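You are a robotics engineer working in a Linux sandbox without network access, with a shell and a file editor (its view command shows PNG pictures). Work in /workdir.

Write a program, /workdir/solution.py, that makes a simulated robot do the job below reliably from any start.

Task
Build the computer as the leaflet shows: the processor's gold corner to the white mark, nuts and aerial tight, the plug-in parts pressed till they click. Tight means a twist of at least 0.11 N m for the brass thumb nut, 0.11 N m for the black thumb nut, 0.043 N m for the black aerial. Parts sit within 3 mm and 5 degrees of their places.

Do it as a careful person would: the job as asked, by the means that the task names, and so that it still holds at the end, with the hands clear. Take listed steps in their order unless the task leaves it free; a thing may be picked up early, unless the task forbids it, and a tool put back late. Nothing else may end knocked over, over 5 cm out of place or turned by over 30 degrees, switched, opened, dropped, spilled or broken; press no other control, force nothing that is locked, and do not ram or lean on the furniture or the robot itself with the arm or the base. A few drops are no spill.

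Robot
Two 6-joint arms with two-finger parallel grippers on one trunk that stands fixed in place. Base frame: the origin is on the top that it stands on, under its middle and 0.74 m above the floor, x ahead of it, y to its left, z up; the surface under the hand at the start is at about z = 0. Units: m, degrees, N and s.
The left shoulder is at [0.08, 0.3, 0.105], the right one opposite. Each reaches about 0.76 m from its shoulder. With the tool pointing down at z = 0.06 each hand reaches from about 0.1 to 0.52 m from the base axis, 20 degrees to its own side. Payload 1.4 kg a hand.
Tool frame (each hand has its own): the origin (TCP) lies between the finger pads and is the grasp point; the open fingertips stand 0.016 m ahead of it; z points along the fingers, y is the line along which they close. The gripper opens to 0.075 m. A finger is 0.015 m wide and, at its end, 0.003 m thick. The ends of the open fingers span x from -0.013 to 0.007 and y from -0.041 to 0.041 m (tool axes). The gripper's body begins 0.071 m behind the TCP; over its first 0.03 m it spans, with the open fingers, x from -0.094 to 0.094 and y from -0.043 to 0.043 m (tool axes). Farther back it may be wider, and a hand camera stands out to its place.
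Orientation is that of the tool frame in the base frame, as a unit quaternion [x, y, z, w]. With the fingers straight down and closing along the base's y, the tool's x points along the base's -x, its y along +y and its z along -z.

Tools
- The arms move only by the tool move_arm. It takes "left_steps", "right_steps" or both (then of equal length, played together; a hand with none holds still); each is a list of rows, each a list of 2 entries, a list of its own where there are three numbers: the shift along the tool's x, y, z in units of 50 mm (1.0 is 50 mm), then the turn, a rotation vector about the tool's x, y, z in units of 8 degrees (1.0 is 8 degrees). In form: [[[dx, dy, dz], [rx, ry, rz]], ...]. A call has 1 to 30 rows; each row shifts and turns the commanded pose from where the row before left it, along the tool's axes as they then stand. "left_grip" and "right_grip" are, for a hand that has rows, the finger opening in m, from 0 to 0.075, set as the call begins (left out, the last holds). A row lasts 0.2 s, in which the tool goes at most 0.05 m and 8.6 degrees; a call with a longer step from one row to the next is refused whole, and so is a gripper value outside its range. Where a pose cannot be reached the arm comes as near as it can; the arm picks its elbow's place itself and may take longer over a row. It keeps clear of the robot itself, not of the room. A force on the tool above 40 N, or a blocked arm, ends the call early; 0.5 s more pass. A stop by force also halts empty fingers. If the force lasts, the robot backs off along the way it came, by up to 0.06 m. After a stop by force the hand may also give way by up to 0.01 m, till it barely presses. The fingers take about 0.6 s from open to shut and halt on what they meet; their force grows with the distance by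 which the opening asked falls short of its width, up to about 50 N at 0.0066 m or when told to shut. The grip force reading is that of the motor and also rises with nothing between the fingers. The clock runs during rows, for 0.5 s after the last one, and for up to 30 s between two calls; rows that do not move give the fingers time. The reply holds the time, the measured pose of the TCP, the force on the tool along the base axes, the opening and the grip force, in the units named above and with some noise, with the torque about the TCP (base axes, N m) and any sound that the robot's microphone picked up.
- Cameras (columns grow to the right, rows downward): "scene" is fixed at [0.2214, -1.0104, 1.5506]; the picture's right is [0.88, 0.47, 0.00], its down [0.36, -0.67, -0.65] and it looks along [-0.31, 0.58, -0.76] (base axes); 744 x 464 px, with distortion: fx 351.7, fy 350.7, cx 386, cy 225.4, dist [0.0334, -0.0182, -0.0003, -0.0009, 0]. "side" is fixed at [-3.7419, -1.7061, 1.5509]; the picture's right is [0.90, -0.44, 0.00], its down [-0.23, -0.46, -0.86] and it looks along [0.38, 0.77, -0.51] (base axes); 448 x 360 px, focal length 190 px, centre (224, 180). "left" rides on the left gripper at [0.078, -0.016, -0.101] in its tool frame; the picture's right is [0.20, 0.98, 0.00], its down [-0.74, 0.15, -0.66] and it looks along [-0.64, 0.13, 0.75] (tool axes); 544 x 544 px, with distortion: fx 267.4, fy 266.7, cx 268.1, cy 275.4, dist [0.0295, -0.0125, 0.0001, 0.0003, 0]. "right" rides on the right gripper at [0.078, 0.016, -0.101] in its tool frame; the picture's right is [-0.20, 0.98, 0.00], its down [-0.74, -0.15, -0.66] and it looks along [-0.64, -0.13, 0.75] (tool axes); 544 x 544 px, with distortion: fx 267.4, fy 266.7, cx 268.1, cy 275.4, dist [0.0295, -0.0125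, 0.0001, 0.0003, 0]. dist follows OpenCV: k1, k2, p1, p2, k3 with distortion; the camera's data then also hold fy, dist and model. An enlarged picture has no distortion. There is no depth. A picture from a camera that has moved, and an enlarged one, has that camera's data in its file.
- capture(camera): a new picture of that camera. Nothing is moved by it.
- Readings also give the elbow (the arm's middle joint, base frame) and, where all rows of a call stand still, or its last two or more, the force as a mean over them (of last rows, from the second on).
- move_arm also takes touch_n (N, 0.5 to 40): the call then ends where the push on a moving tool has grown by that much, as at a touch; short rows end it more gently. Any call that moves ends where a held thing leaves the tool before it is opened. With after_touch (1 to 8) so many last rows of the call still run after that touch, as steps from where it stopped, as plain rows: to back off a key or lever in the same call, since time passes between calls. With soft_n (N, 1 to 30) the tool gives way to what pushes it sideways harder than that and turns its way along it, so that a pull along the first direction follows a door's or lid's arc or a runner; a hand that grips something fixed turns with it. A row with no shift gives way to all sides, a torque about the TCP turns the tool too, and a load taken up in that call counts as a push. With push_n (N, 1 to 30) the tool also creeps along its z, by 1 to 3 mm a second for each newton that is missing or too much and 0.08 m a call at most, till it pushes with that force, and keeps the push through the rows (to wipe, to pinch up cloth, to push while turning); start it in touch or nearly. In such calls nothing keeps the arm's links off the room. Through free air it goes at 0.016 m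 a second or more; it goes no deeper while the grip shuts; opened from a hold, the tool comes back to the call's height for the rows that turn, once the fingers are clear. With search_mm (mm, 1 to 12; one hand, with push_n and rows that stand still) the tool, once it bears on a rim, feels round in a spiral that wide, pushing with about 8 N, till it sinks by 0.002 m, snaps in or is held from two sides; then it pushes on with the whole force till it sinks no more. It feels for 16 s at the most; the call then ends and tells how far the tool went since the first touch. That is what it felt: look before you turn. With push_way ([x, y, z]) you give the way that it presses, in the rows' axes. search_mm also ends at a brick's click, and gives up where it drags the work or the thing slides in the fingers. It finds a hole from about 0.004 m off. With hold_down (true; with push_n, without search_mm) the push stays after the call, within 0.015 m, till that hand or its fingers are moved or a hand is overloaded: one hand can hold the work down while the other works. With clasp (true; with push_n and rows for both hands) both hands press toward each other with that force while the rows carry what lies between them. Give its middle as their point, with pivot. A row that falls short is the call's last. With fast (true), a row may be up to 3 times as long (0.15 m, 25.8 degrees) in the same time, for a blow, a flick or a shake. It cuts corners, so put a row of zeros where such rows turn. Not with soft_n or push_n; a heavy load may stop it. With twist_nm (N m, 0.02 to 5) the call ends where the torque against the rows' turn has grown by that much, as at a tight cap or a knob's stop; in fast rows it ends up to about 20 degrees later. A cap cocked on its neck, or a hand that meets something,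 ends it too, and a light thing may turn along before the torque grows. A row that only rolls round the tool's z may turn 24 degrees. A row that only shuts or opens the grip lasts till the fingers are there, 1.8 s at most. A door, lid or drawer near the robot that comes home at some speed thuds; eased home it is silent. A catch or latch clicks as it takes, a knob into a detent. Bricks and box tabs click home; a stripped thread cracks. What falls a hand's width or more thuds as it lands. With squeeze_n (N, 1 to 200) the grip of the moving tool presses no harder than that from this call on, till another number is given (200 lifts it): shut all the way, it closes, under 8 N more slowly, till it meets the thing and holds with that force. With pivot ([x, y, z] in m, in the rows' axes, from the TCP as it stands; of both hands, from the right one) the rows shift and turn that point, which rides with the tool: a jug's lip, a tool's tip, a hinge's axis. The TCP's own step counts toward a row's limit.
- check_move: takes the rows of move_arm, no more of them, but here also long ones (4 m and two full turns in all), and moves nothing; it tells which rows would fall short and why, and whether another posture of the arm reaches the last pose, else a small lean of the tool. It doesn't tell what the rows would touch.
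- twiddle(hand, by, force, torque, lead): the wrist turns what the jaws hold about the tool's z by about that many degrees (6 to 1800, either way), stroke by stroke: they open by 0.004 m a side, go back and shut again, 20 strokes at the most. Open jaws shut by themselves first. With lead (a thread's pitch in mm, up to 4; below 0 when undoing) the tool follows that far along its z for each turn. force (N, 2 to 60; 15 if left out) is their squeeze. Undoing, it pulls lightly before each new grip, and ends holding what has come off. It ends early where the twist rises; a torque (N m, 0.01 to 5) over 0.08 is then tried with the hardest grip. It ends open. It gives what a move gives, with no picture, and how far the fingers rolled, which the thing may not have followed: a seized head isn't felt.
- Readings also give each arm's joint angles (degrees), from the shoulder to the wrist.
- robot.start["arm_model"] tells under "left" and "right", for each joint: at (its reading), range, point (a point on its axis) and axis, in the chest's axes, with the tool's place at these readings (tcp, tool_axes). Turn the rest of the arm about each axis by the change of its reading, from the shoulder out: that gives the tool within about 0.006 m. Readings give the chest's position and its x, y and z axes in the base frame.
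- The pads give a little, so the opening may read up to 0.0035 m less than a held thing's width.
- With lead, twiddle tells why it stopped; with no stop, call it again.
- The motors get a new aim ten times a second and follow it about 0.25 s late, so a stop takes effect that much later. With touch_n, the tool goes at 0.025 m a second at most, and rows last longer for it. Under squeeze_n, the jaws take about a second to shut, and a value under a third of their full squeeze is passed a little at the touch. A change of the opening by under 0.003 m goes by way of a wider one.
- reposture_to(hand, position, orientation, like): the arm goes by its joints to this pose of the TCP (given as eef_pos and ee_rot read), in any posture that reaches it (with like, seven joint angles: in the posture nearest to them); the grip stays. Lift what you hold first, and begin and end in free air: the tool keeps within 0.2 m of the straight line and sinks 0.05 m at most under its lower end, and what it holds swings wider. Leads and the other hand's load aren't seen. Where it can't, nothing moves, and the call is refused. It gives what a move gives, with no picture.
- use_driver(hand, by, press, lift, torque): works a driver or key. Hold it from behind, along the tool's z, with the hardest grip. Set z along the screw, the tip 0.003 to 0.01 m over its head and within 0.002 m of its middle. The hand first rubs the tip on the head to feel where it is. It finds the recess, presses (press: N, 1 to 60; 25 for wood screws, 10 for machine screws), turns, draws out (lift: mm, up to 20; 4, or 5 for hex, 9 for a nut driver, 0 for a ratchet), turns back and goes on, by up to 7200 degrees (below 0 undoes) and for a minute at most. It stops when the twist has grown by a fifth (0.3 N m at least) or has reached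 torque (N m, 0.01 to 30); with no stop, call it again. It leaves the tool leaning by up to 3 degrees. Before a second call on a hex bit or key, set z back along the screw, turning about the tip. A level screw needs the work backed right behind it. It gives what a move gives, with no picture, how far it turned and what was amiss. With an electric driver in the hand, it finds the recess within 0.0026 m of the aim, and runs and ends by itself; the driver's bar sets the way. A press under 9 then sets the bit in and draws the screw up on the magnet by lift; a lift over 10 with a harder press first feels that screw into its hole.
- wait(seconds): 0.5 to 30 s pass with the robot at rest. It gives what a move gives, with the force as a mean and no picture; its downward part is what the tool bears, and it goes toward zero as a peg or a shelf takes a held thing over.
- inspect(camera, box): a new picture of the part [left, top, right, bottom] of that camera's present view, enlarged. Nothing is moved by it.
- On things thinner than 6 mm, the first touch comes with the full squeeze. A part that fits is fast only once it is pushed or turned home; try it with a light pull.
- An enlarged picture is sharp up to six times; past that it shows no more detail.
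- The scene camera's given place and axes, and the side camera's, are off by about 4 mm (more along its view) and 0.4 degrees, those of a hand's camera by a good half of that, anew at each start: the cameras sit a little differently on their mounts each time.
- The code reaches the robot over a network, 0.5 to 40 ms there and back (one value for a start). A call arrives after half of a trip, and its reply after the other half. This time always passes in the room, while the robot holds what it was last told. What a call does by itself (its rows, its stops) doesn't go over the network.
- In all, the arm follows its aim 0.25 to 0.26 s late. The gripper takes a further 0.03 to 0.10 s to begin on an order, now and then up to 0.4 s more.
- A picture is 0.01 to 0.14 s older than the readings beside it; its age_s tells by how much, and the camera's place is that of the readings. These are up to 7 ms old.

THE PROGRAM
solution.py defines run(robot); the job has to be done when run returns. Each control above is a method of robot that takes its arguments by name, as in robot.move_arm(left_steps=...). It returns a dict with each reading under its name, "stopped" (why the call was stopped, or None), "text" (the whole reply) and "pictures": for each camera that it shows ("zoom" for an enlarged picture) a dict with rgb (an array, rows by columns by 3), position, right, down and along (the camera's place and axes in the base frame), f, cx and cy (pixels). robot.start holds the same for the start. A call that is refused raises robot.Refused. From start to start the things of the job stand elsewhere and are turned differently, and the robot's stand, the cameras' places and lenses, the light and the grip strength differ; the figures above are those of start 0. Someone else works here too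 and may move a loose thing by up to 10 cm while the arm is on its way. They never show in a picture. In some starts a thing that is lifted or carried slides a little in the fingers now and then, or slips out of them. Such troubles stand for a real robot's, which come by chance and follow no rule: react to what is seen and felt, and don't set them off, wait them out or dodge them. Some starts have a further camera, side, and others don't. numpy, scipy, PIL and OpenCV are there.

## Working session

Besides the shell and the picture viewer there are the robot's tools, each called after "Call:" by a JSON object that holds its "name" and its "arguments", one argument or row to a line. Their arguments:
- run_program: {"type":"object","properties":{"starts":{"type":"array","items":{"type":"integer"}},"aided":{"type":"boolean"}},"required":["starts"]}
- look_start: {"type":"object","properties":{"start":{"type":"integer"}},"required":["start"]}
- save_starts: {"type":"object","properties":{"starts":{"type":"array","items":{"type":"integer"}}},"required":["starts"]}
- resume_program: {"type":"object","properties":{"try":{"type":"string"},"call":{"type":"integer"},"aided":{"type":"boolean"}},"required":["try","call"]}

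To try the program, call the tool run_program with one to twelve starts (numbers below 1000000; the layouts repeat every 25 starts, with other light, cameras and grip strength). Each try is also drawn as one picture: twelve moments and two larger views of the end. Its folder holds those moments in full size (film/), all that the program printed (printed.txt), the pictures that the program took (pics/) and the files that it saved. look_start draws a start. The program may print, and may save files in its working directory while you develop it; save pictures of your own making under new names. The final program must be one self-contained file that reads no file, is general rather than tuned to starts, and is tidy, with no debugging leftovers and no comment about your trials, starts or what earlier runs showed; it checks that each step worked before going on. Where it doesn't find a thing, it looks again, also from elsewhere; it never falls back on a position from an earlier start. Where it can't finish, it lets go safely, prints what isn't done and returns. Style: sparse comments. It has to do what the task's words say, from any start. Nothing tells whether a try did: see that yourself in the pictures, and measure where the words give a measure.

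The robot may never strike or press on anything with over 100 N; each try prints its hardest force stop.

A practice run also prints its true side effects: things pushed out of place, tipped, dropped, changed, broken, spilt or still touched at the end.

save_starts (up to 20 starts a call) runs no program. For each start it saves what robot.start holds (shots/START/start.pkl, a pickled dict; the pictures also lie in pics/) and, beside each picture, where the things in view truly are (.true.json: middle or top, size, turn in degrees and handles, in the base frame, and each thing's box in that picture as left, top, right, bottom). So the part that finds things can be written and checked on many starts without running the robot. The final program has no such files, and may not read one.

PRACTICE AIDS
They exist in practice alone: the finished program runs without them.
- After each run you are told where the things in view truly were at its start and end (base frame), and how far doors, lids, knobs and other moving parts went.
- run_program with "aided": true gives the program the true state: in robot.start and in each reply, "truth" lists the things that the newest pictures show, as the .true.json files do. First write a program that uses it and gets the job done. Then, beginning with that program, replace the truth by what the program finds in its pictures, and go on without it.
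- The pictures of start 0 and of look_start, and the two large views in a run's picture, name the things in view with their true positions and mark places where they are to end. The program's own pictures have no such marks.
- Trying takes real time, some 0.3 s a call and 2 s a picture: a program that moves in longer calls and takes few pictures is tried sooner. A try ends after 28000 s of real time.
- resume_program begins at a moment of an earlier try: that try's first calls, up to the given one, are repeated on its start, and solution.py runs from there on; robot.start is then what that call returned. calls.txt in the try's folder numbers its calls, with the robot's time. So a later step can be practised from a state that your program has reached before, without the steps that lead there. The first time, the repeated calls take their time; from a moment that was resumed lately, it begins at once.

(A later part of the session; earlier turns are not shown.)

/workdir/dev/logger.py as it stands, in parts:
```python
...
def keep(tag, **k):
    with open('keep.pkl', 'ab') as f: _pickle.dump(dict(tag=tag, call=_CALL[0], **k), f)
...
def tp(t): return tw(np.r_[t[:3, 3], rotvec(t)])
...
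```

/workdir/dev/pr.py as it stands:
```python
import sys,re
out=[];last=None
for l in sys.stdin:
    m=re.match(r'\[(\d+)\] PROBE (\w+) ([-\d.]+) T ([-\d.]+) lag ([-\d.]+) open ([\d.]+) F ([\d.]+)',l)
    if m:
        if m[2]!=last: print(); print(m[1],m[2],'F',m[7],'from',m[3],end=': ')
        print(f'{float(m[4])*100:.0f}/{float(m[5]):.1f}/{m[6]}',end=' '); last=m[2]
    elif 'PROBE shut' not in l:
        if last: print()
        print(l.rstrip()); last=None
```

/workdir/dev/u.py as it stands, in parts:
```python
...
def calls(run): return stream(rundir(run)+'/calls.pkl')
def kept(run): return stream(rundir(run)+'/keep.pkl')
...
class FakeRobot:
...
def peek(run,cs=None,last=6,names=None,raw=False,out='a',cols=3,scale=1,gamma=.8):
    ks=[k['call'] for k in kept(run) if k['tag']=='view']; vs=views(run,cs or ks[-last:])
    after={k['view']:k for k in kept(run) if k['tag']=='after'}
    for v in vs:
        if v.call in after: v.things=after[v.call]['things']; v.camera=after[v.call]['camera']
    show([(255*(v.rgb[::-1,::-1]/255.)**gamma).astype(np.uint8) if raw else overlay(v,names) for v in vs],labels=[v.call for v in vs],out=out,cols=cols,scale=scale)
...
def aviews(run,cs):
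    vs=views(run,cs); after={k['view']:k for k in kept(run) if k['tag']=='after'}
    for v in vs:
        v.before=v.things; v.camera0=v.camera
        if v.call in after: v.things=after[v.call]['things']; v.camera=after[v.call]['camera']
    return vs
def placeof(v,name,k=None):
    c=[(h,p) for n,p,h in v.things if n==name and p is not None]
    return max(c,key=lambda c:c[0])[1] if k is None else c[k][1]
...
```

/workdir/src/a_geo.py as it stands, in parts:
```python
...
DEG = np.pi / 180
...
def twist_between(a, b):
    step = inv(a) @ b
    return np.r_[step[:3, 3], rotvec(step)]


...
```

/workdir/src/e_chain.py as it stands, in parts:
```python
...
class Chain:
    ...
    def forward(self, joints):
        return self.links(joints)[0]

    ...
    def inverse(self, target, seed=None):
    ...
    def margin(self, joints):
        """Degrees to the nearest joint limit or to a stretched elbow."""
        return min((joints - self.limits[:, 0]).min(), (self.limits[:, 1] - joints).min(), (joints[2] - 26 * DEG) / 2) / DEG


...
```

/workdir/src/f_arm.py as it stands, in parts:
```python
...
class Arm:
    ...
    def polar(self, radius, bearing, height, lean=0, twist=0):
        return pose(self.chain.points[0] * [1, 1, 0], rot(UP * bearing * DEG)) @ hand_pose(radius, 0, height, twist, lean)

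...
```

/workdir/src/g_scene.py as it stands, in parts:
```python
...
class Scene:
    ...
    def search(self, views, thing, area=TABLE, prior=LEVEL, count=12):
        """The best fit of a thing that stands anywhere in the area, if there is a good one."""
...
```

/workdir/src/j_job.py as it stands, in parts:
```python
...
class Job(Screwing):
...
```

```bash
cd /workdir && W=150 dev/lg 017_start7 x_D | grep -v ' back' | python dev/pr.py | awk '!/stroke/ || /False/ || ++n%5==0'; W=150 dev/lg 017_start5 aerial | grep -v ' back' | python dev/pr.py | grep -v '^$' | grep -v free
```

```text
[186] ===== x_D 276.1
[186] arcs [(87, 7), (127, -23), (127, -23), (127, -23), (127, -23)]
[187] choose black nut 6.52 (0 0 14.5 -7.33 -12.69 -59.69) [30.0, 13.1] (-25 -2 131 43 97 38) (55 39 60 68 86 0)
[189] spot black nut 0.89 0.7 (0.81 1.08 -0.13 0 -0.01 0)
[195] shut 19.5 (0.74 0.09 1.69 0.19 0.31 -0.01)
[199] base 0.87 0.65 (0.24 -2.16 1.6 0.02 0.14 0.23)
[199] held 0.71 0.6 (0.01 0.08 0.17 0 0 0)
[203] base 0.86 0.65 (0.16 0.02 -0.14 0.06 -0.05 0.13)
[203] held 0.67 0.57 (-0.03 -0.06 0.55 0.01 0.01 -0.01)
[213]   press 2.5 (0.65 -0.18 6.09) (-0.31 0 0.07) (1.6 2.3 3.8)
[215] base 0.9 0.69 (-0.63 0.8 -0.39 -0.07 0.02 -0.15)
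[215] held 0.77 0.72 (0.17 0.02 -0.2 0.01 -0.02 -0.01)
[215] TRUE black thumb nut (308 83 73) yaw 27.0 tilt 0 (65 80)
[218] TRUE black thumb nut (308 83 73) yaw -73.0 tilt 0 (65 80)
[225] TRUE black thumb nut (308 83 72) yaw -156.0 tilt 0 (64 79)
[226] stroke 4 True (0.06 0 -2.04) 0.37 19.8 (-3.1 -2.9 0.6) 0.03
[232] TRUE black thumb nut (308 82 71) yaw 120.0 tilt 0 (63 78)
[237] stroke 9 True (0.24 -0.13 -0.67) -0.02 20.1 (2.5 3.8 1.6) -0.02
[239] TRUE black thumb nut (307 83 70) yaw 32.0 tilt 0 (62 77)
[247] TRUE black thumb nut (307 83 69) yaw -55.0 tilt 0 (62 77)
[250] stroke 14 True (0.1 0.73 -0.72) 0.52 20.1 (-3.1 -2.7 -0.2) -0.04
[254] TRUE black thumb nut (307 83 69) yaw 26.0 tilt 0 (61 76)
[257] >> move_arm 446.3 stopped in row 5 (right hand): the torque grew by the amount asked; the commanded pose is now the measured one stopped in row
[257] stroke 17 False (0.44 4.6 -0.57) 107.81 19.8 (-0.6 0.5 1) 0.03

257 stopped F 10.1 from 85.3: 3/0.0/19.8 
[258] TRUE black thumb nut (307 83 69) yaw 26.0 tilt 0 (61 76)

268 free F 0.0 from 74.5: -11/0.8/29.4 -6/0.7/29.7 
271 4 F 4.3 from 69.0: -5/0.5/0.0 -3/0.6/0.0 -2/0.3/0.0 -7/0.6/0.0 -3/0.8/0.0 -7/0.5/0.0 -9/0.8/0.0 -8/0.6/0.0 -9/0.7/0.0 -5/0.6/0.0 
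[281] TRUE black thumb nut (308 83 69) yaw 27.0 tilt 0 (61 76)

292 free F 1.2 from 74.5: -2/-0.3/30.0 -4/-0.0/30.0 
295 8 F 8.9 from 69.8: -14/0.6/20.1 -14/0.7/20.1 -8/0.2/20.1 -8/-0.0/19.8 -7/0.1/19.8 -9/0.2/19.5 -9/-0.2/19.1 -15/0.3/19.1 -20/0.7/19.1 -10/0.8/19.5 
[305] TRUE black thumb nut (308 82 69) yaw 27.0 tilt 0 (61 76)

320 free F 0.1 from 74.8: -4/0.5/29.4 -4/0.4/29.4 
323 15 F 14.1 from 69.1: -7/0.7/20.1 -10/0.7/20.1 -6/0.8/20.1 -8/0.5/19.8 -4/0.6/19.5 -5/0.5/19.5 -8/0.5/18.8 -13/1.4/18.8 -24/1.8/19.1 -23/1.7/19.1 
[333] TRUE black thumb nut (306 82 69) yaw 27.0 tilt 0 (61 76)

336 free F 0.1 from 74.8: 1/0.3/30.4 0/0.4/30.4 
339 25 F 21.9 from 69.8: -13/1.4/20.1 -12/0.8/19.8 -14/0.9/19.8 -8/0.6/19.5 -7/0.4/19.1 2/0.2/19.1 -11/0.9/18.8 -19/1.6/18.8 -28/1.9/18.8 -32/2.4/19.1 
[349] TRUE black thumb nut (307 83 69) yaw 26.0 tilt 0 (61 76)

352 free F 0.0 from 74.9: -4/0.3/30.0 -3/0.4/30.0 
355 200 F 60.2 from 71.5: -37/2.8/19.8 -54/3.7/19.8 -42/3.1/19.5 -45/3.0/19.5 -28/2.4/19.1 -23/2.0/19.1 -18/1.4/18.5 -26/1.9/18.5 -45/3.5/18.2 -74/5.0/18.5 
[365] TRUE black thumb nut (307 83 69) yaw 26.0 tilt 0 (61 76)
[370] base 0.92 0.67 (-0.41 -1.02 0.57 -0.13 -0.13 -0.26)
[370] check black nut 0.72 (0.47 0.54 1.55 -0.41 0.28 0)
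[370] TRUE black thumb nut (307 83 69) yaw 27.0 tilt 0 (61 76)
[251] ===== aerial None
[251] arcs [(84, 4), (94, -6), (104, -16), (114, -16)]
[251] choose aerial 5.43 (0 0 72 6.63 -37.61 19.26) [30.0, 20.7] (-20 -14 128 36 63 -51) (44 26 77 36 81 -19)
[254] stand 0.91 0.63 (1.48 -0.3 0.12 0.08 0.12 0.02)
[254] spot aerial 0.94 0.88 (0.6 0.05 0 0.03 0.01 0)
[262] shut 8.4 (0.29 0.1 0.09 -0.62 0.53 0.28)
[267] base 0.92 0.77 (1.99 -0.09 0.07 -0.22 0.05 -0.04)
[267] held 0.91 0.82 (0.07 0.24 -0.49 -0.03 0 0.19)
[271] base 0.92 0.76 (-0.13 -0.27 -0.65 0.06 -0.08 0.1)
[271] held 0.93 0.81 (0.05 -0.18 -0.25 -0.03 -0.01 0.22)
[282]   press 2.5 (-0.92 -0.01 3.26) (-0.45 0.34 -0.16) (-0.7 -1 0)
[284] base 0.88 0.73 (-1.11 -0.54 0.1 0.04 -0.12 -0.12)
[284] held 0.9 0.78 (0.1 0.02 0.13 0 0 0.01)
[284] TRUE black aerial (423 53 101) yaw -47.0 tilt 0 (51 151)
[285] stroke 0 True (0.45 -0.19 0.75) 0.15 8.6 (-5.9 -12.6 -5.4) 0.04
[290] TRUE black aerial (422 53 101) yaw -126.0 tilt 0 (51 151)
[291] stroke 1 True (1.64 -0.07 -1.45) -0.35 8.6 (5.3 3.8 1.6) -0.06
[293] stroke 2 True (1.04 -0.17 -1.34) -0.31 8.8 (-2.5 -5.2 -0.9) 0.04
[295] stroke 3 True (-0.04 0.56 -0.01) -0.15 8.8 (-1.5 -4.6 -3.8) 0.06
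[297] TRUE black aerial (421 53 100) yaw -126.0 tilt 0 (50 150)
[298] stroke 4 True (1.26 0.08 0.7) -0.16 8.6 (-1 -3.2 -3.7) 0.05
[300] stroke 5 True (-0.87 0.06 1.11) 0.09 8.8 (8.4 11.5 3.2) -0.02
[302] stroke 6 True (-0.54 -0.47 -0.46) -0.11 8.8 (-2.3 -5.6 -4.2) 0.02
[304] TRUE black aerial (421 53 99) yaw -127.0 tilt 0 (49 149)
[305] stroke 7 True (1.26 -0.44 -0.58) 0.01 8.6 (-1 -4.4 -0.3) 0.06
[307] stroke 8 True (-0.5 -0.02 0.6) -0.25 8.8 (-0.7 -4.8 -4) 0.06
[309] stroke 9 True (0.43 -0.72 0.76) 0.14 8.8 (-1.4 -4.8 -3.2) 0.01
[311] TRUE black aerial (421 53 98) yaw -47.0 tilt 0 (48 148)
[312] stroke 10 True (-0.27 -0.36 0.95) 0.06 8.8 (5.9 5.4 0.4) -0.11
[314] stroke 11 True (-0.24 -0.61 0.43) -0.08 8.8 (-1.7 -4.4 -3.2) -0.02
[316] stroke 12 True (1.53 0.65 -0.33) 0.2 8.6 (0.9 -1.2 -2.3) -0.08
[318] TRUE black aerial (421 53 98) yaw -47.0 tilt 0 (48 148)
[319] stroke 13 True (0.69 0.04 1.67) -0.0 8.6 (-0.7 -4.5 -3.7) -0.03
[321] stroke 14 True (0.92 -0.15 2.37) -0.28 8.6 (0.4 -3.3 -3) -0.03
[323] stroke 15 True (1.65 0.37 3.15) 0.3 8.4 (0.9 -3.8 -2.2) -0.04
[325] TRUE black aerial (421 53 98) yaw -47.0 tilt 0 (48 148)
[326] >> move_arm 503.0 stopped in row 5 (right hand): the torque grew by the amount asked; the commanded pose is now the measured one stopped in row
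[326] stroke 16 False (1.81 3.44 0.77) 79.55 8.4 (-3.2 -2.8 -3.1) 0.12
326 stopped F 19.6 from 63.4: 12/0.0/8.4 
[327] TRUE black aerial (422 54 98) yaw -43.0 tilt 0 (48 148)
340 4 F 29.7 from 55.7: -10/1.5/8.0 -17/1.6/8.0 -17/1.9/8.0 -12/1.7/8.0 -18/1.9/8.0 -12/1.7/8.0 -15/1.8/8.0 -14/1.8/8.0 -12/1.6/8.0 -12/1.6/8.0 
[350] TRUE black aerial (422 53 98) yaw -47.0 tilt 0 (48 148)
362 8 F 30.8 from 56.3: -15/1.7/8.4 -15/1.6/8.4 -12/1.9/8.4 -16/1.6/8.4 -20/1.8/8.4 -14/1.7/8.4 -12/1.5/8.4 -14/1.5/8.4 -14/1.6/8.4 -15/1.5/8.4 
[372] TRUE black aerial (422 52 98) yaw -47.0 tilt 0 (48 148)
380 15 F 21.6 from 55.5: -13/0.9/9.0 -10/1.2/8.8 -12/1.3/8.8 -9/1.3/8.8 -12/1.3/8.8 -14/1.2/8.8 -8/1.3/8.8 -14/1.5/8.8 -7/1.3/8.8 -8/1.5/8.8 
[390] TRUE black aerial (422 52 98) yaw -47.0 tilt 0 (48 148)
396 25 F 33.0 from 56.0: -17/1.6/8.6 -19/1.7/8.6 -23/1.6/8.6 -16/1.6/8.6 -17/1.8/8.6 -21/1.7/8.6 -17/1.6/8.6 -14/1.6/8.6 -17/1.5/8.6 -13/1.6/8.6 
[406] TRUE black aerial (422 52 98) yaw -47.0 tilt 0 (48 148)
412 200 F 52.8 from 56.3: -21/1.6/8.6 -24/2.1/8.6 -28/2.3/8.6 -28/2.2/8.6 -29/2.3/8.4 -23/2.5/8.4 -30/2.4/8.4 -28/2.2/8.6 -27/1.9/8.6 -28/2.2/8.6 
[422] TRUE black aerial (422 52 98) yaw -47.0 tilt 0 (48 148)
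[427] base 0.9 0.75 (0.59 1.1 -0.16 -0.15 0.16 -0.4)
[427] check aerial 0.9 (1.12 0.64 0.51 -0.16 -0.22 0)
[427] TRUE black aerial (422 52 98) yaw -47.0 tilt 0 (48 148)
```

```bash
cd /workdir && W=150 dev/lg 017_start6 heat | head -50;  W=150 dev/lg 017_start3 heat | sed '/x_C/,$d'; sed -n '/===== heat/,/x_D/p' runs/017_start7/log.txt | cut -c1-200
```

```text
[193] ===== heat sink None
[193] choose heat sink 7.02 (0 0 22 0 -8 0) [30.0, 21.9] (35 -25 145 51 88 -33) (37 21 94 57 97 37)
[196] spot heat sink 0.83 0.57 (0.7 1.7 1.01 0.02 -0.03 0.2)
[203] shut 55.5 (0.02 0.22 0.69 0.06 0.32 -0.17)
[207] base 0.73 0.43 (0 0 0 0 0 0)
[207] held 0.93 0.72 (-0.39 0.03 -0.61 0.01 -0.02 -0.15)
[211] base 0.74 0.45 (0 0 0 0 0 0)
[211] held 0.84 0.58 (-0.07 -0.04 0.75 0.06 -0.06 0.01)
[217]   press 2.5 (0.43 -0.66 18.77) (0.3 0.19 -0.09) (2.3 -1.5 3.9)
[218]   press 2.5 (0.68 -0.4 18.54) (0.06 0.07 0.01) (0.6 -1.3 3.5)
[219]   press 2.5 (0.38 -0.68 18.64) (0.07 0.07 -0.11) (-0.2 -1.1 1.8)
[220]   press 2.5 (-0.52 -0.02 18.65) (0.06 0.07 0.01) (2 -1.9 3.9)
[221]   press 2.5 (0.07 -0.75 18.75) (0.05 0.07 0.12) (1.6 -2.6 4.1)
[222]   press 2.5 (1.22 -0.99 18.62) (0.05 -0.04 0.12) (0.8 -2.6 4.1)
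[223]   press 2.5 (1.98 -0.68 18.53) (-0.17 -0.39 0.09) (2.2 -2.2 3.5)
[224]   press 2.5 (0.92 -0.21 18.44) (-0.16 -0.27 0.09) (2.4 -1.1 3.3)
[225]   press 2.5 (0.14 0.49 18.55) (-0.16 -0.27 0.09) (1.6 -1.5 3.5)
[226]   press 2.5 (-1.06 0.15 18.44) (-0.16 -0.27 0.09) (0.6 0.4 2.3)
[227]   press 2.5 (-1.61 0.16 18.19) (-0.18 -0.16 0.09) (-1.9 1.1 1.3)
[228]   press 2.5 (-0.99 -0.75 18.19) (-0.18 -0.16 0.09) (-2.6 1.1 1.9)
[229]   press 2.5 (0.11 -1.45 18.29) (-0.18 -0.16 0.09) (-1 -1.2 2.2)
[230]   press 2.5 (1.54 -1.56 18.6) (-0.41 -0.5 0.06) (7.9 -5.6 4.7)
[231]   press 2.5 (-0.02 -0.24 18.31) (-0.27 -0.39 -0.04) (-2.6 0.4 1.4)
[232]   press 2.5 (0.7 1.17 18.31) (-0.39 -0.39 -0.04) (1 -2 2.5)
[233]   press 2.5 (-0.38 1.96 18.33) (-0.27 -0.27 -0.03) (-0.3 -0.6 0.7)
[234]   press 2.5 (-1.79 2.52 18.49) (-0.15 -0.04 -0.13) (-1.6 1.5 0.8)
[235]   press 2.5 (-3.07 2.74 18.81) (0.3 0.42 -0.08) (-1.8 1.7 1.1)
[236]   press 2.5 (-3.85 2.42 18.81) (0.52 0.77 0.06) (-3.7 2.2 1.2)
[236] MISSED (0, 0)
[241] base 0.74 0.46 (0.49 -1.56 -0.44 -0.12 0.04 -0.71)
[241] held 0.86 0.61 (-0.02 0.01 0.01 -0.01 -0.01 0)
[247]   press 2.5 (0.06 -0.89 18.77) (0.22 -0.01 0.04) (-1 0.5 1.4)
[248]   press 2.5 (0.41 -0.47 18.75) (0.1 -0.12 0.03) (1.5 -1.2 2.7)
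[249]   press 2.5 (0.41 -0.47 18.75) (0.1 -0.12 0.03) (1.3 -1.4 2.5)
[250]   press 2.5 (-0.6 0 18.75) (0.09 -0.13 0.14) (-0.1 -0.5 1.7)
[251]   press 2.5 (-0.01 -0.92 18.75) (0.09 -0.13 0.14) (0.7 -1.3 2.3)
[252]   press 2.5 (0.88 -1.25 18.65) (-0.38 -0.13 0.11) (-0.3 -0.6 2.5)
[253]   press 2.5 (1.87 -0.6 18.99) (-0.49 -0.36 0.21) (5.1 -4.7 4.9)
[254]   press 2.5 (0.57 0.32 18.54) (-0.37 -0.13 0.11) (2.7 -2.4 2.6)
[255]   press 2.5 (-0.61 0.64 18.53) (-0.36 -0.13 0) (-0.1 0 1)
[256]   press 2.5 (-1.57 0.54 18.46) (-0.25 -0.02 0.01) (-2.7 3.3 1.1)
[257]   press 2.5 (-2.38 0.69 18.83) (-0.04 0.22 0.15) (-3 1.3 0.9)
[258]   press 2.5 (-1.72 -0.07 18.97) (0.07 0.33 0.05) (-3.5 0.9 0.1)
[259]   press 2.5 (-0.73 -0.68 19.07) (0.07 0.33 0.05) (0.4 -0.7 1.8)
[260]   press 2.5 (0.68 -0.56 19.2) (-0.05 0.44 -0.07) (0 -2.7 1.6)
[261]   press 2.5 (1.55 -0.41 19.2) (-0.38 0.09 -0.11) (5.7 -4 5)
[262]   press 2.5 (1.38 0.19 18.99) (-0.24 0.1 -0.33) (-1.2 1.8 2)
[263]   press 2.5 (0.87 0.88 18.99) (-0.12 0.1 -0.32) (0.2 1.1 1.2)
[264]   press 2.5 (0.03 1.78 18.86) (-0.13 -0.01 -0.1) (-2.1 1.1 0.3)
[265]   press 2.5 (-1.44 1.7 19.02) (0.1 0.22 -0.07) (-2.5 1.4 1.2)
[125] ===== heat sink None
[125] choose heat sink 6.97 (0 0 22 12.56 0 179.56) [30.0, 21.9] (65 -17 139 52 84 -42) (35 23 90 61 95 38)
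[128] spot heat sink 0.82 0.6 (-0.45 -1.76 0.94 0 0.08 0.01)
[135] shut 55.5 (-0.16 -0.03 -0.22 0.07 0.05 -0.05)
[139] base 0.93 0.65 (2.59 -0.03 -0.28 -0.31 0.3 -1.13)
[139] held 0.92 0.73 (0.12 0.08 -0.45 0 -0.01 -0.07)
[143] base 0.92 0.66 (-0.06 -0.11 -0.02 0 -0.06 0.04)
[143] held 0.92 0.66 (-0.06 -0.07 0.71 0.04 -0.06 0.08)
[155]   press 4 (0.1 0.39 2.01) (0.22 -0.02 -0.02) (3.2 -2.7 5.1)
[156]   press 4 (-0.55 -0.42 1.6) (0.23 0.09 -0.13) (-1 -0.1 4.3)
[157]   press 6 (-0.75 -0.56 1.39) (0.35 -0.12 -0.01) (-0.7 0.9 4.9)
[158]   press 0 (-0.35 -0.42 2) (0.22 0.09 -0.02) (-3.4 2.9 -1.3)
[160] base 0.95 0.7 (-0.41 0.55 -0.06 -0.04 0 -0.1)
[160] held 0.81 0.54 (-0.03 0.04 0.12 -0.02 0.06 -0.06)
[160] seated (-0.2 -0.55 2.23 -0.24 -0.03 0.02)
[165] base 0.94 0.68 (0.43 -0.08 0.17 0.08 0 -0.06)
[165] check heat sink 0.66 (-0.34 -0.64 2.14 0.26 0.28 0.02)
[165] TRUE heat sink (350 83 49) yaw 90.0 tilt 0 (29 68) 
[177] ===== heat sink None
[177] choose heat sink 6.15 (0 0 22 0 0 180) [7.9, 22.0] (35 -15 140 58 91 -24) (32 32 79 72 90 33)
[180] spot heat sink 0.83 0.68 (-0.39 -0.08 1.18 -0.03 0.09 -0.14)
[182]   settle 30.25 (1.52 0.74 0.69) (-0.3 -0.37 -0.15) (0.3 0.8 0.5)
[183]   settle 26.25 (0 0.12 0.27) (-0.31 -0.35 -0.15) (-0.6 0.6 0.7)
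[184]   settle 14.12 (-0.5 0.21 -0.01) (-0.32 -0.35 -0.15) (1 0.3 0.3)
[185]   settle 2.0 (0.3 -0.67 3.46) (-0.43 -0.54 -0.35) (-0.2 -0.5 0.7)
[186] >> move_arm 276.1 None left hand out of reach, approached as far as the arm can: row 1 (row 1: the arm would meet the robot's body; short by 0.003 m and 0.0 degrees)
[186] TROUBLE the left arm was stopped on its way down
[186] ===== x_D 276.1
```

```bash
cd /workdir && ./py <<'E'
peek('017_start6',[210,211,240,241],cols=2)
for c in calls('017_start6')[209:212]:
    print([(t['name'],t['centre'],t['yaw'],t['foot_top_z']) for t in c[3].get('truth') or [] if t['name'] in('heat sink','main board')])
v=aviews('017_start6',[211])[0]; print(tp(placeof(v,'heat sink')),tp(placeof(v,'main board')))
E
```

```text
[('main board', [0.349, 0.056, 0.046], -90.0, [0.018, 0.074]), ('heat sink', [0.355, 0.082, 0.07], 91.0, [0.049, 0.091])]
[('main board', [0.349, 0.056, 0.046], -90.0, [0.018, 0.074]), ('heat sink', [0.355, 0.082, 0.07], 91.0, [0.049, 0.091])]
[('main board', [0.349, 0.056, 0.046], -90.0, [0.018, 0.074]), ('heat sink', [0.355, 0.082, 0.07], 91.0, [0.049, 0.091])]
[351.84  82.6   52.41   0.63   0.23  -0.47] [352.93  54.46  20.04   0.32  -0.18  -0.28]
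```

View /workdir/tmp/a.png

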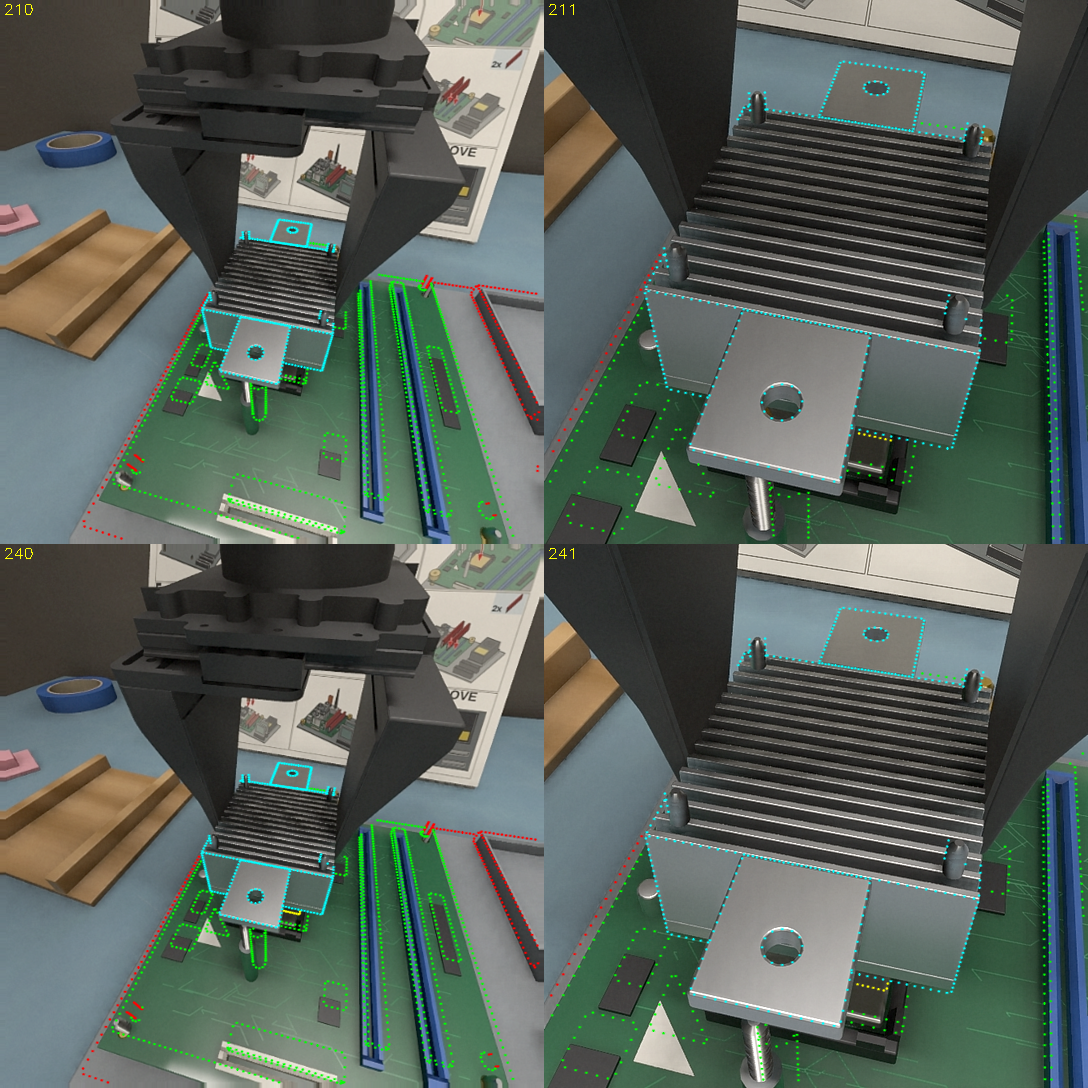

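```bash
cd /workdir && cat > dev/x_self.py <<'E'


def x_self(job):
    arm = job.right; R = job.right.robot._r
    for bearing, z in ((0, 14), (0, 55), (50, 14), (-55, 14), (0, 110)):
        for lean in (-45, -30, -15, 0, 8, 20, 32):
            for twist in (0, 30, 60, 80, 100, -30, -60, -80, -100):
                if (bearing or z > 14) and twist in (30, -30, 100, -100): continue
                rs = list(range(200, 69, -5))
                poses = [arm.chain.forward(arm.command)] + [arm.polar(r, bearing, z, lean, twist) for r in rs]
                steps = [twist_between(a, b) for a, b in zip(poses, poses[1:])]
                rows = [[(step[:3] / 0.05).round(6).tolist(), (step[3:] / DEG / 8).round(6).tolist()] for step in steps]
                o = R.check_move(right_steps=rows)
                keep('self', bearing=bearing, z=z, lean=lean, twist=twist, o={k: v for k, v in o.items() if k != 'truth'})
E
python dev/build.py --x dev/x_self.py x_self
```

```text
(no output)
```

Call:
{"name": "run_program", "arguments": {
  "starts": [0],
  "aided": true
}}

```text
start 0: the program ran to its end; ended at 5 s after 203 calls; force stops 0; side effects: none; picture: runs/018_start0/film.png
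truly, at the start (base frame, m): main board middle [0.425, 0.275, 0.05], turned -89.0 degrees; processor middle [0.291, 0.465, 0.018], turned -21.0 degrees; heat sink middle [0.16, 0.122, 0.02], turned -23.0 degrees; power supply middle [0.234, -0.243, 0.023], turned 27.0 degrees; black thumb nut middle [0.193, -0.345, 0.008], turned -112.0 degrees; memory stick middle [0.404, -0.196, 0.025], turned -93.0 degrees; disk drive middle [0.464, -0.304, 0.058], turned -93.0 degrees; brass thumb nut middle [0.114, -0.368, 0.008], turned -119.0 degrees; black thumb nut middle [0.268, -0.382, 0.008], turned -112.0 degrees; memory stick middle [0.402, -0.232, 0.025], turned -93.0 degrees; disk drive middle [0.422, -0.301, 0.058], turned -93.0 degrees; cooling fan middle [0.246, 0.332, 0.008], turned -88.0 degrees; network card middle [0.374, -0.298, 0.039], turned -93.0 degrees; orange boot stick middle [0.336, -0.27, 0.034], turned -93.0 degrees; black aerial middle [0.333, -0.32, 0.058], turned -93.0 degrees; parts stand middle [0.4, -0.262, 0.013], turned -93.0 degrees
truly, at the end (base frame, m): main board middle [0.425, 0.275, 0.05], turned -89.0 degrees; processor middle [0.291, 0.465, 0.018], turned -21.0 degrees; heat sink middle [0.16, 0.122, 0.02], turned -23.0 degrees; power supply middle [0.234, -0.243, 0.023], turned 27.0 degrees; black thumb nut middle [0.193, -0.345, 0.008], turned -112.0 degrees; memory stick middle [0.404, -0.196, 0.025], turned -93.0 degrees; disk drive middle [0.464, -0.304, 0.058], turned -93.0 degrees; brass thumb nut middle [0.114, -0.368, 0.008], turned -119.0 degrees; black thumb nut middle [0.268, -0.382, 0.008], turned -112.0 degrees; memory stick middle [0.402, -0.232, 0.025], turned -93.0 degrees; disk drive middle [0.422, -0.301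, 0.058], turned -93.0 degrees; cooling fan middle [0.246, 0.332, 0.008], turned -88.0 degrees; network card middle [0.374, -0.298, 0.039], turned -93.0 degrees; orange boot stick middle [0.336, -0.27, 0.034], turned -93.0 degrees; black aerial middle [0.333, -0.32, 0.058], turned -93.0 degrees; parts stand middle [0.4, -0.262, 0.013], turned -93.0 degrees
calls 0 cpu 1
```

```bash
cd /workdir; ./py <<'E'
K=[k for k in kept('018_start0') if k['tag']=='self']
print(len(K)); 
for k in (K[0],K[27],K[39]): print({a:b for a,b in k.items() if a!='o'},{a:str(b)[:900] for a,b in k['o'].items()})
E
```

```text
203
{'tag': 'self', 'call': 0, 'bearing': 0, 'z': 14, 'lean': -45, 'twist': 0} {'stopped': 'None', 'text': 'every row is in reach', 'every row is in reach': '', 'pictures': '{}'}
{'tag': 'self', 'call': 0, 'bearing': 0, 'z': 14, 'lean': 0, 'twist': 0} {'stopped': 'None', 'text': "right hand would fall short: row 10, 11, 12, 13, 14, 15, 16, 17, 18, 19, 20, 21, 22, 23, 24, 25, 26, 27 (row 10: the arm would meet the robot's body; short by 0.008 m and 0.0 degrees; no clear posture reaches the last pose from here)", 'right hand would fall short': "row 10, 11, 12, 13, 14, 15, 16, 17, 18, 19, 20, 21, 22, 23, 24, 25, 26, 27 (row 10: the arm would meet the robot's body; short by 0.008 m and 0.0 degrees; no clear posture reaches the last pose from here)", 'pictures': '{}'}
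{'tag': 'self', 'call': 0, 'bearing': 0, 'z': 14, 'lean': 8, 'twist': 80} {'stopped': 'None', 'text': "right hand would fall short: row 16, 17, 18, 19, 20, 21, 22, 23, 24, 25, 26, 27 (row 16: the arm would meet the robot's body; short by 0.004 m and 0.0 degrees; no clear posture reaches the last pose from here)", 'right hand would fall short': "row 16, 17, 18, 19, 20, 21, 22, 23, 24, 25, 26, 27 (row 16: the arm would meet the robot's body; short by 0.004 m and 0.0 degrees; no clear posture reaches the last pose from here)", 'pictures': '{}'}
```

```bash
cd /workdir && ./py <<'E'
import re
K=[k for k in kept('018_start0') if k['tag']=='self']
job=Job(FakeRobot(0)); arm=job.right
last=None; D=[]
for k in K:
    t=k['o']['text']; m=re.search(r'short: row ([\d, ]+)\((.*?);',t)
    bad=[int(x) for x in m[1].replace(',',' ').split()] if m else []
    ok=[205-5*i for i in range(1,28) if i not in bad]
    key=(k['bearing'],k['z'],k['lean'])
    if key!=last: print(); print(key,end=' '); last=key
    mine=[r for r in range(200,69,-5) if arm.calibration.chain.inverse(arm.polar(r,*key,k['twist'])) is not None and arm.chain.margin(arm.chain.inverse(arm.polar(r,*key,k['twist'])))>0]
    print(f"{k['twist']}:{min(ok) if ok else '-'}{'b' if m and 'body' in m[2] else ''}({min(mine) if mine else '-'})",end=' ')
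    if m and 'body' in m[2] and ok: D.append((k['bearing'],k['z'],k['lean'],k['twist'],min(ok)))
pickle.dump(D,open('/workdir/tmp/self.pkl','wb'))
print(); print(arm.chain.limits/DEG, arm.chain.points)
E
```

```text
(0, 14, -45) 0:70(70) 30:80b(70) 60:95b(70) 80:100b(70) 100:120b(70) -30:70(70) -60:75b(70) -80:95b(70) -100:120b(70) 
(0, 14, -30) 0:95b(70) 30:105b(70) 60:105b(70) 80:105b(70) 100:120b(70) -30:70(70) -60:75b(70) -80:105b(70) -100:125b(70) 
(0, 14, -15) 0:130b(70) 30:135b(70) 60:100b(70) 80:120b(70) 100:125b(70) -30:80b(70) -60:95b(70) -80:120b(70) -100:130b(70) 
(0, 14, 0) 0:160b(70) 30:155b(70) 60:120b(70) 80:125b(70) 100:130b(70) -30:90b(70) -60:120b(70) -80:130b(70) -100:135b(70) 
(0, 14, 8) 0:180b(70) 30:165b(70) 60:125b(70) 80:130b(70) 100:135b(70) -30:115b(70) -60:125b(70) -80:135b(70) -100:135b(70) 
(0, 14, 20) 0:-b(70) 30:180b(70) 60:135b(70) 80:130b(70) 100:135b(70) -30:120b(70) -60:135b(70) -80:135b(70) -100:130b(70) 
(0, 14, 32) 0:-b(70) 30:175b(70) 60:135b(70) 80:130b(90) 100:190(-) -30:160b(70) -60:135b(70) -80:130b(90) -100:190(-) 
(0, 55, -45) 0:70(70) 60:85b(70) 80:100b(70) -60:85b(70) -80:105b(70) 
(0, 55, -30) 0:85b(70) 60:95b(70) 80:110b(70) -60:95b(70) -80:115b(70) 
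(0, 55, -15) 0:105b(70) 60:105b(70) 80:120b(70) -60:105b(70) -80:120b(70) 
(0, 55, 0) 0:140b(70) 60:120b(70) 80:125b(70) -60:120b(70) -80:125b(70) 
(0, 55, 8) 0:165b(70) 60:125b(70) 80:130b(70) -60:125b(70) -80:130b(70) 
(0, 55, 20) 0:195b(70) 60:135b(70) 80:135b(70) -60:130b(70) -80:135b(70) 
(0, 55, 32) 0:-b(70) 60:140b(80) 80:135b(90) -60:140b(80) -80:130b(90) 
(50, 14, -45) 0:85b(70) 60:135b(70) 80:175b(70) -60:70(70) -80:85b(70) 
(50, 14, -30) 0:95b(70) 60:135b(70) 80:150b(70) -60:70(70) -80:105b(70) 
(50, 14, -15) 0:130b(70) 60:140b(70) 80:145b(70) -60:95b(70) -80:120b(70) 
(50, 14, 0) 0:165b(70) 60:140b(70) 80:145b(70) -60:115b(70) -80:130b(70) 
(50, 14, 8) 0:180b(70) 60:145b(70) 80:145b(70) -60:125b(70) -80:130b(70) 
(50, 14, 20) 0:-b(70) 60:140b(70) 80:140b(70) -60:135b(70) -80:140b(70) 
(50, 14, 32) 0:-b(70) 60:140b(70) 80:140b(90) -60:135b(70) -80:155b(90) 
(-55, 14, -45) 0:90b(70) 60:95b(70) 80:95b(70) -60:135b(70) -80:150b(70) 
(-55, 14, -30) 0:100b(70) 60:100b(70) 80:105b(70) -60:140b(70) -80:150b(70) 
(-55, 14, -15) 0:130b(70) 60:100b(70) 80:120b(70) -60:140b(70) -80:150b(70) 
(-55, 14, 0) 0:160b(70) 60:120b(70) 80:125b(70) -60:145b(70) -80:145b(70) 
(-55, 14, 8) 0:180b(70) 60:125b(70) 80:135b(70) -60:145b(70) -80:145b(70) 
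(-55, 14, 20) 0:-b(70) 60:130b(70) 80:145b(70) -60:145b(70) -80:145b(70) 
(-55, 14, 32) 0:-b(70) 60:140b(70) 80:160b(90) -60:145b(70) -80:140b(90) 
(0, 110, -45) 0:-(-) 60:-(-) 80:180(-) -60:-(-) -80:180(-) 
(0, 110, -30) 0:-(-) 60:130(135) 80:110(110) -60:130(135) -80:110(110) 
(0, 110, -15) 0:75b(75) 60:105b(85) 80:100b(90) -60:105b(85) -80:105b(90) 
(0, 110, 0) 0:85b(70) 60:105b(70) 80:110b(80) -60:105b(70) -80:110b(80) 
(0, 110, 8) 0:100b(70) 60:105b(70) 80:110b(85) -60:105b(70) -80:110b(85) 
(0, 110, 20) 0:130b(70) 60:105b(85) 80:110b(105) -60:105b(85) -80:110b(105) 
(0, 110, 32) 0:180b(70) 60:110(110) 80:135(140) -60:110(110) -80:135(140) 
[[-148.  173.]
 [ -88.  118.]
 [   2.  175.]
 [ -88.   88.]
 [   2.  178.]
 [-118.  118.]] [[ 0.06  -0.3    0.064]
 [ 0.08  -0.3    0.105]
 [ 0.199 -0.299  0.341]
 [ 0.45  -0.298  0.357]
 [ 0.487 -0.297  0.281]
 [ 0.446 -0.298  0.247]]
```

```bash
cd /workdir && awk -F'[][]' '$2>=255 && $2<=268 || $2>=282 && $2<=292|| $2>=306 && $2<=320' runs/017_start7/log.txt | cut -c1-140; awk -F'[][]' '$2>=246 && $2<=263' runs/017_start3/log.txt | cut -c1-140; grep -h back runs/017_start3/log.txt | cut -d' ' -f5- | tr '\n' ' '
```

```text
[255] stroke 16 True (0.92 0.21 -1.71) 0.22 20.1 (-0.9 0.8 -0.1) -0.1
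[256]   back (0.97 0.32 0.42)
[257] >> move_arm 446.3 stopped in row 5 (right hand): the torque grew by the amount asked; the commanded pose is now the measured one stopp
[257] stroke 17 False (0.44 4.6 -0.57) 107.81 19.8 (-0.6 0.5 1) 0.03
[257] PROBE stopped 85.3 T 0.03 lag 0.0 open 19.8 F 10.1 (-0.6 0.5 1)
[258] TRUE black thumb nut (307 83 69) yaw 26.0 tilt 0 (61 76) 
[260]   settle 0 (20.24 -14.33 14.35) (1.21 -4.78 -7.63) (2.3 1.9 0.7)
[261]   settle 0 (20.4 -12.37 18.06) (1.38 -3.14 -2.8) (-3.9 -3.2 -0.9)
[262]   settle 0 (17.83 -10.35 14.33) (0.75 -1.46 -1.02) (4.1 5.6 2.3)
[263]   settle 0 (15.65 -8.12 12.19) (0.49 -0.83 -0.43) (-0.7 -0.2 0.4)
[264]   settle 0 (12.31 -5.31 10.47) (0.6 -0.65 0.01) (2.3 3.8 2.5)
[265]   settle 0 (11.32 -4.81 9.96) (0.34 -0.85 -0.03) (0.1 -0.8 1.6)
[266]   settle 0 (10.53 -3.98 10.19) (0.13 -1.15 0.01) (2.2 0.4 3.5)
[267]   settle 0 (9.64 -3.3 10.05) (-0.28 -1.3 -0.28) (-1 -4.4 1.4)
[268] PROBE free 74.5 T -0.11 lag 0.84 open 29.4 F 0.0 (3.2 0.2 5.8)
[283]   settle 0 (-6.57 5.78 9.58) (0.98 1.17 -0.25) (-2.1 -1 4.1)
[284]   settle 0 (-6.14 5.39 9.46) (1.01 0.88 0.04) (-0.8 2.2 6.2)
[285]   settle 0 (-5.74 5.13 9.3) (1.23 0.85 0.62) (0.9 3.1 7.5)
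[286]   settle 0 (-5.44 4.84 9.22) (1.47 0.89 0.64) (-1.4 3.6 7.6)
[287]   settle 0 (-4.64 4.63 9.43) (1.67 1.06 0.41) (-2.9 2.4 6.1)
[288]   settle 0 (-3.41 4.37 9.25) (1.49 0.94 0.23) (-4.8 0.8 5.6)
[289]   settle 0 (-1.67 3.41 9.12) (1.47 0.8 0.05) (-3.4 2.3 7.1)
[290]   settle 0 (5.44 -5.81 -7.52) (-1.32 0.52 -0.37) (0.6 4 1.2)
[292] PROBE free 74.5 T -0.02 lag -0.29 open 30.0 F 1.2 (0.6 2.8 1.3)
[307]   settle 0 (5.71 -4.25 -14.71) (-1.71 0.64 -0.2) (-2.6 -1.5 -1)
[309]   settle 0 (5.17 -5.3 -11.8) (-1.73 0.63 -0.11) (1.4 4.1 2.3)
[311]   settle 0 (4.4 -4.74 -11.82) (-1.34 0.34 -0.23) (2.6 3.1 1)
[313]   settle 0 (3.17 -1.73 -7.73) (-0.91 -0.08 0.05) (-0.5 -1.5 -1.7)
[315]   settle 0 (4.62 -2.58 -8.15) (-0.76 -0.22 -0.38) (6.3 10.4 2.6)
[317]   settle 0 (0.66 1.04 -5.87) (-0.45 -0.46 -0.08) (6.6 8.7 2.6)
[319]   settle 0 (0.31 0.83 -1.44) (-0.38 -0.55 -0.09) (1.4 2.2 0.7)
[320] PROBE free 74.8 T -0.04 lag 0.46 open 29.4 F 0.1 (-0.5 -1.3 -0.8)
[246] TRUE black thumb nut (393 82 68) yaw 163.0 tilt 0 (61 76) 
[248]   settle 0 (4.26 9 -8.79) (-1.46 0.1 -5.04) (-0.5 0.4 0.1)
[250]   settle 0 (3.24 8.49 -6.03) (-0.27 -0.05 -1.66) (3.9 4.1 1.6)
[252]   settle 0 (-3.98 0.46 -4.27) (-1.46 1.09 -0.57) (3.2 3.7 2.2)
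[254]   settle 0 (-5.06 -3.72 -4.34) (-1.68 1.72 -0.14) (2.9 3 1.7)
[256]   settle 0 (-4.65 -3.21 -4.07) (-1.61 1.6 0.01) (3.3 3.6 3.8)
[258]   settle 0 (-2.25 -0.26 -3.86) (-0.71 0.94 0.01) (3.3 2.7 2.9)
[260]   settle 0 (-0.14 -0.37 -3.16) (-0.63 0.89 -0.15) (8.1 10.9 2.6)
[262]   settle 0 (-0.92 -0.1 -1.99) (-0.73 0.79 -0.02) (4.8 4.6 2.3)
[263] PROBE free 65.8 T -0.03 lag 0.08 open 29.6 F 0.2 (2.7 2.9 0.8)
(-1.12 0.79 -0.07) (-0.74 0.28 0.38) (0.3 0.97 -0.4) (-0.88 -0.6 -0.36) (1.36 0.66 0.55) (-0.33 -0.62 -0.11) (0.25 0.03 0.07) (-0.15 0 -0.31) (0.56 0.3 0) (-1.12 0.1 1.03) (0.25 0.38 -1.28) (-0.68 -1.18 0.36) (0.34 0.92 0.79) (-0.46 -0.26 -1.99) (0.06 0.97 0.34) (0.34 -0.2 0.49) (0.35 -0.43 -0.43) (-0.13 -0.15 0.66) (0.1 1.96 -0.47) (-0.66 -0.53 0.09) (0.04 -0.31 0.4) 
```

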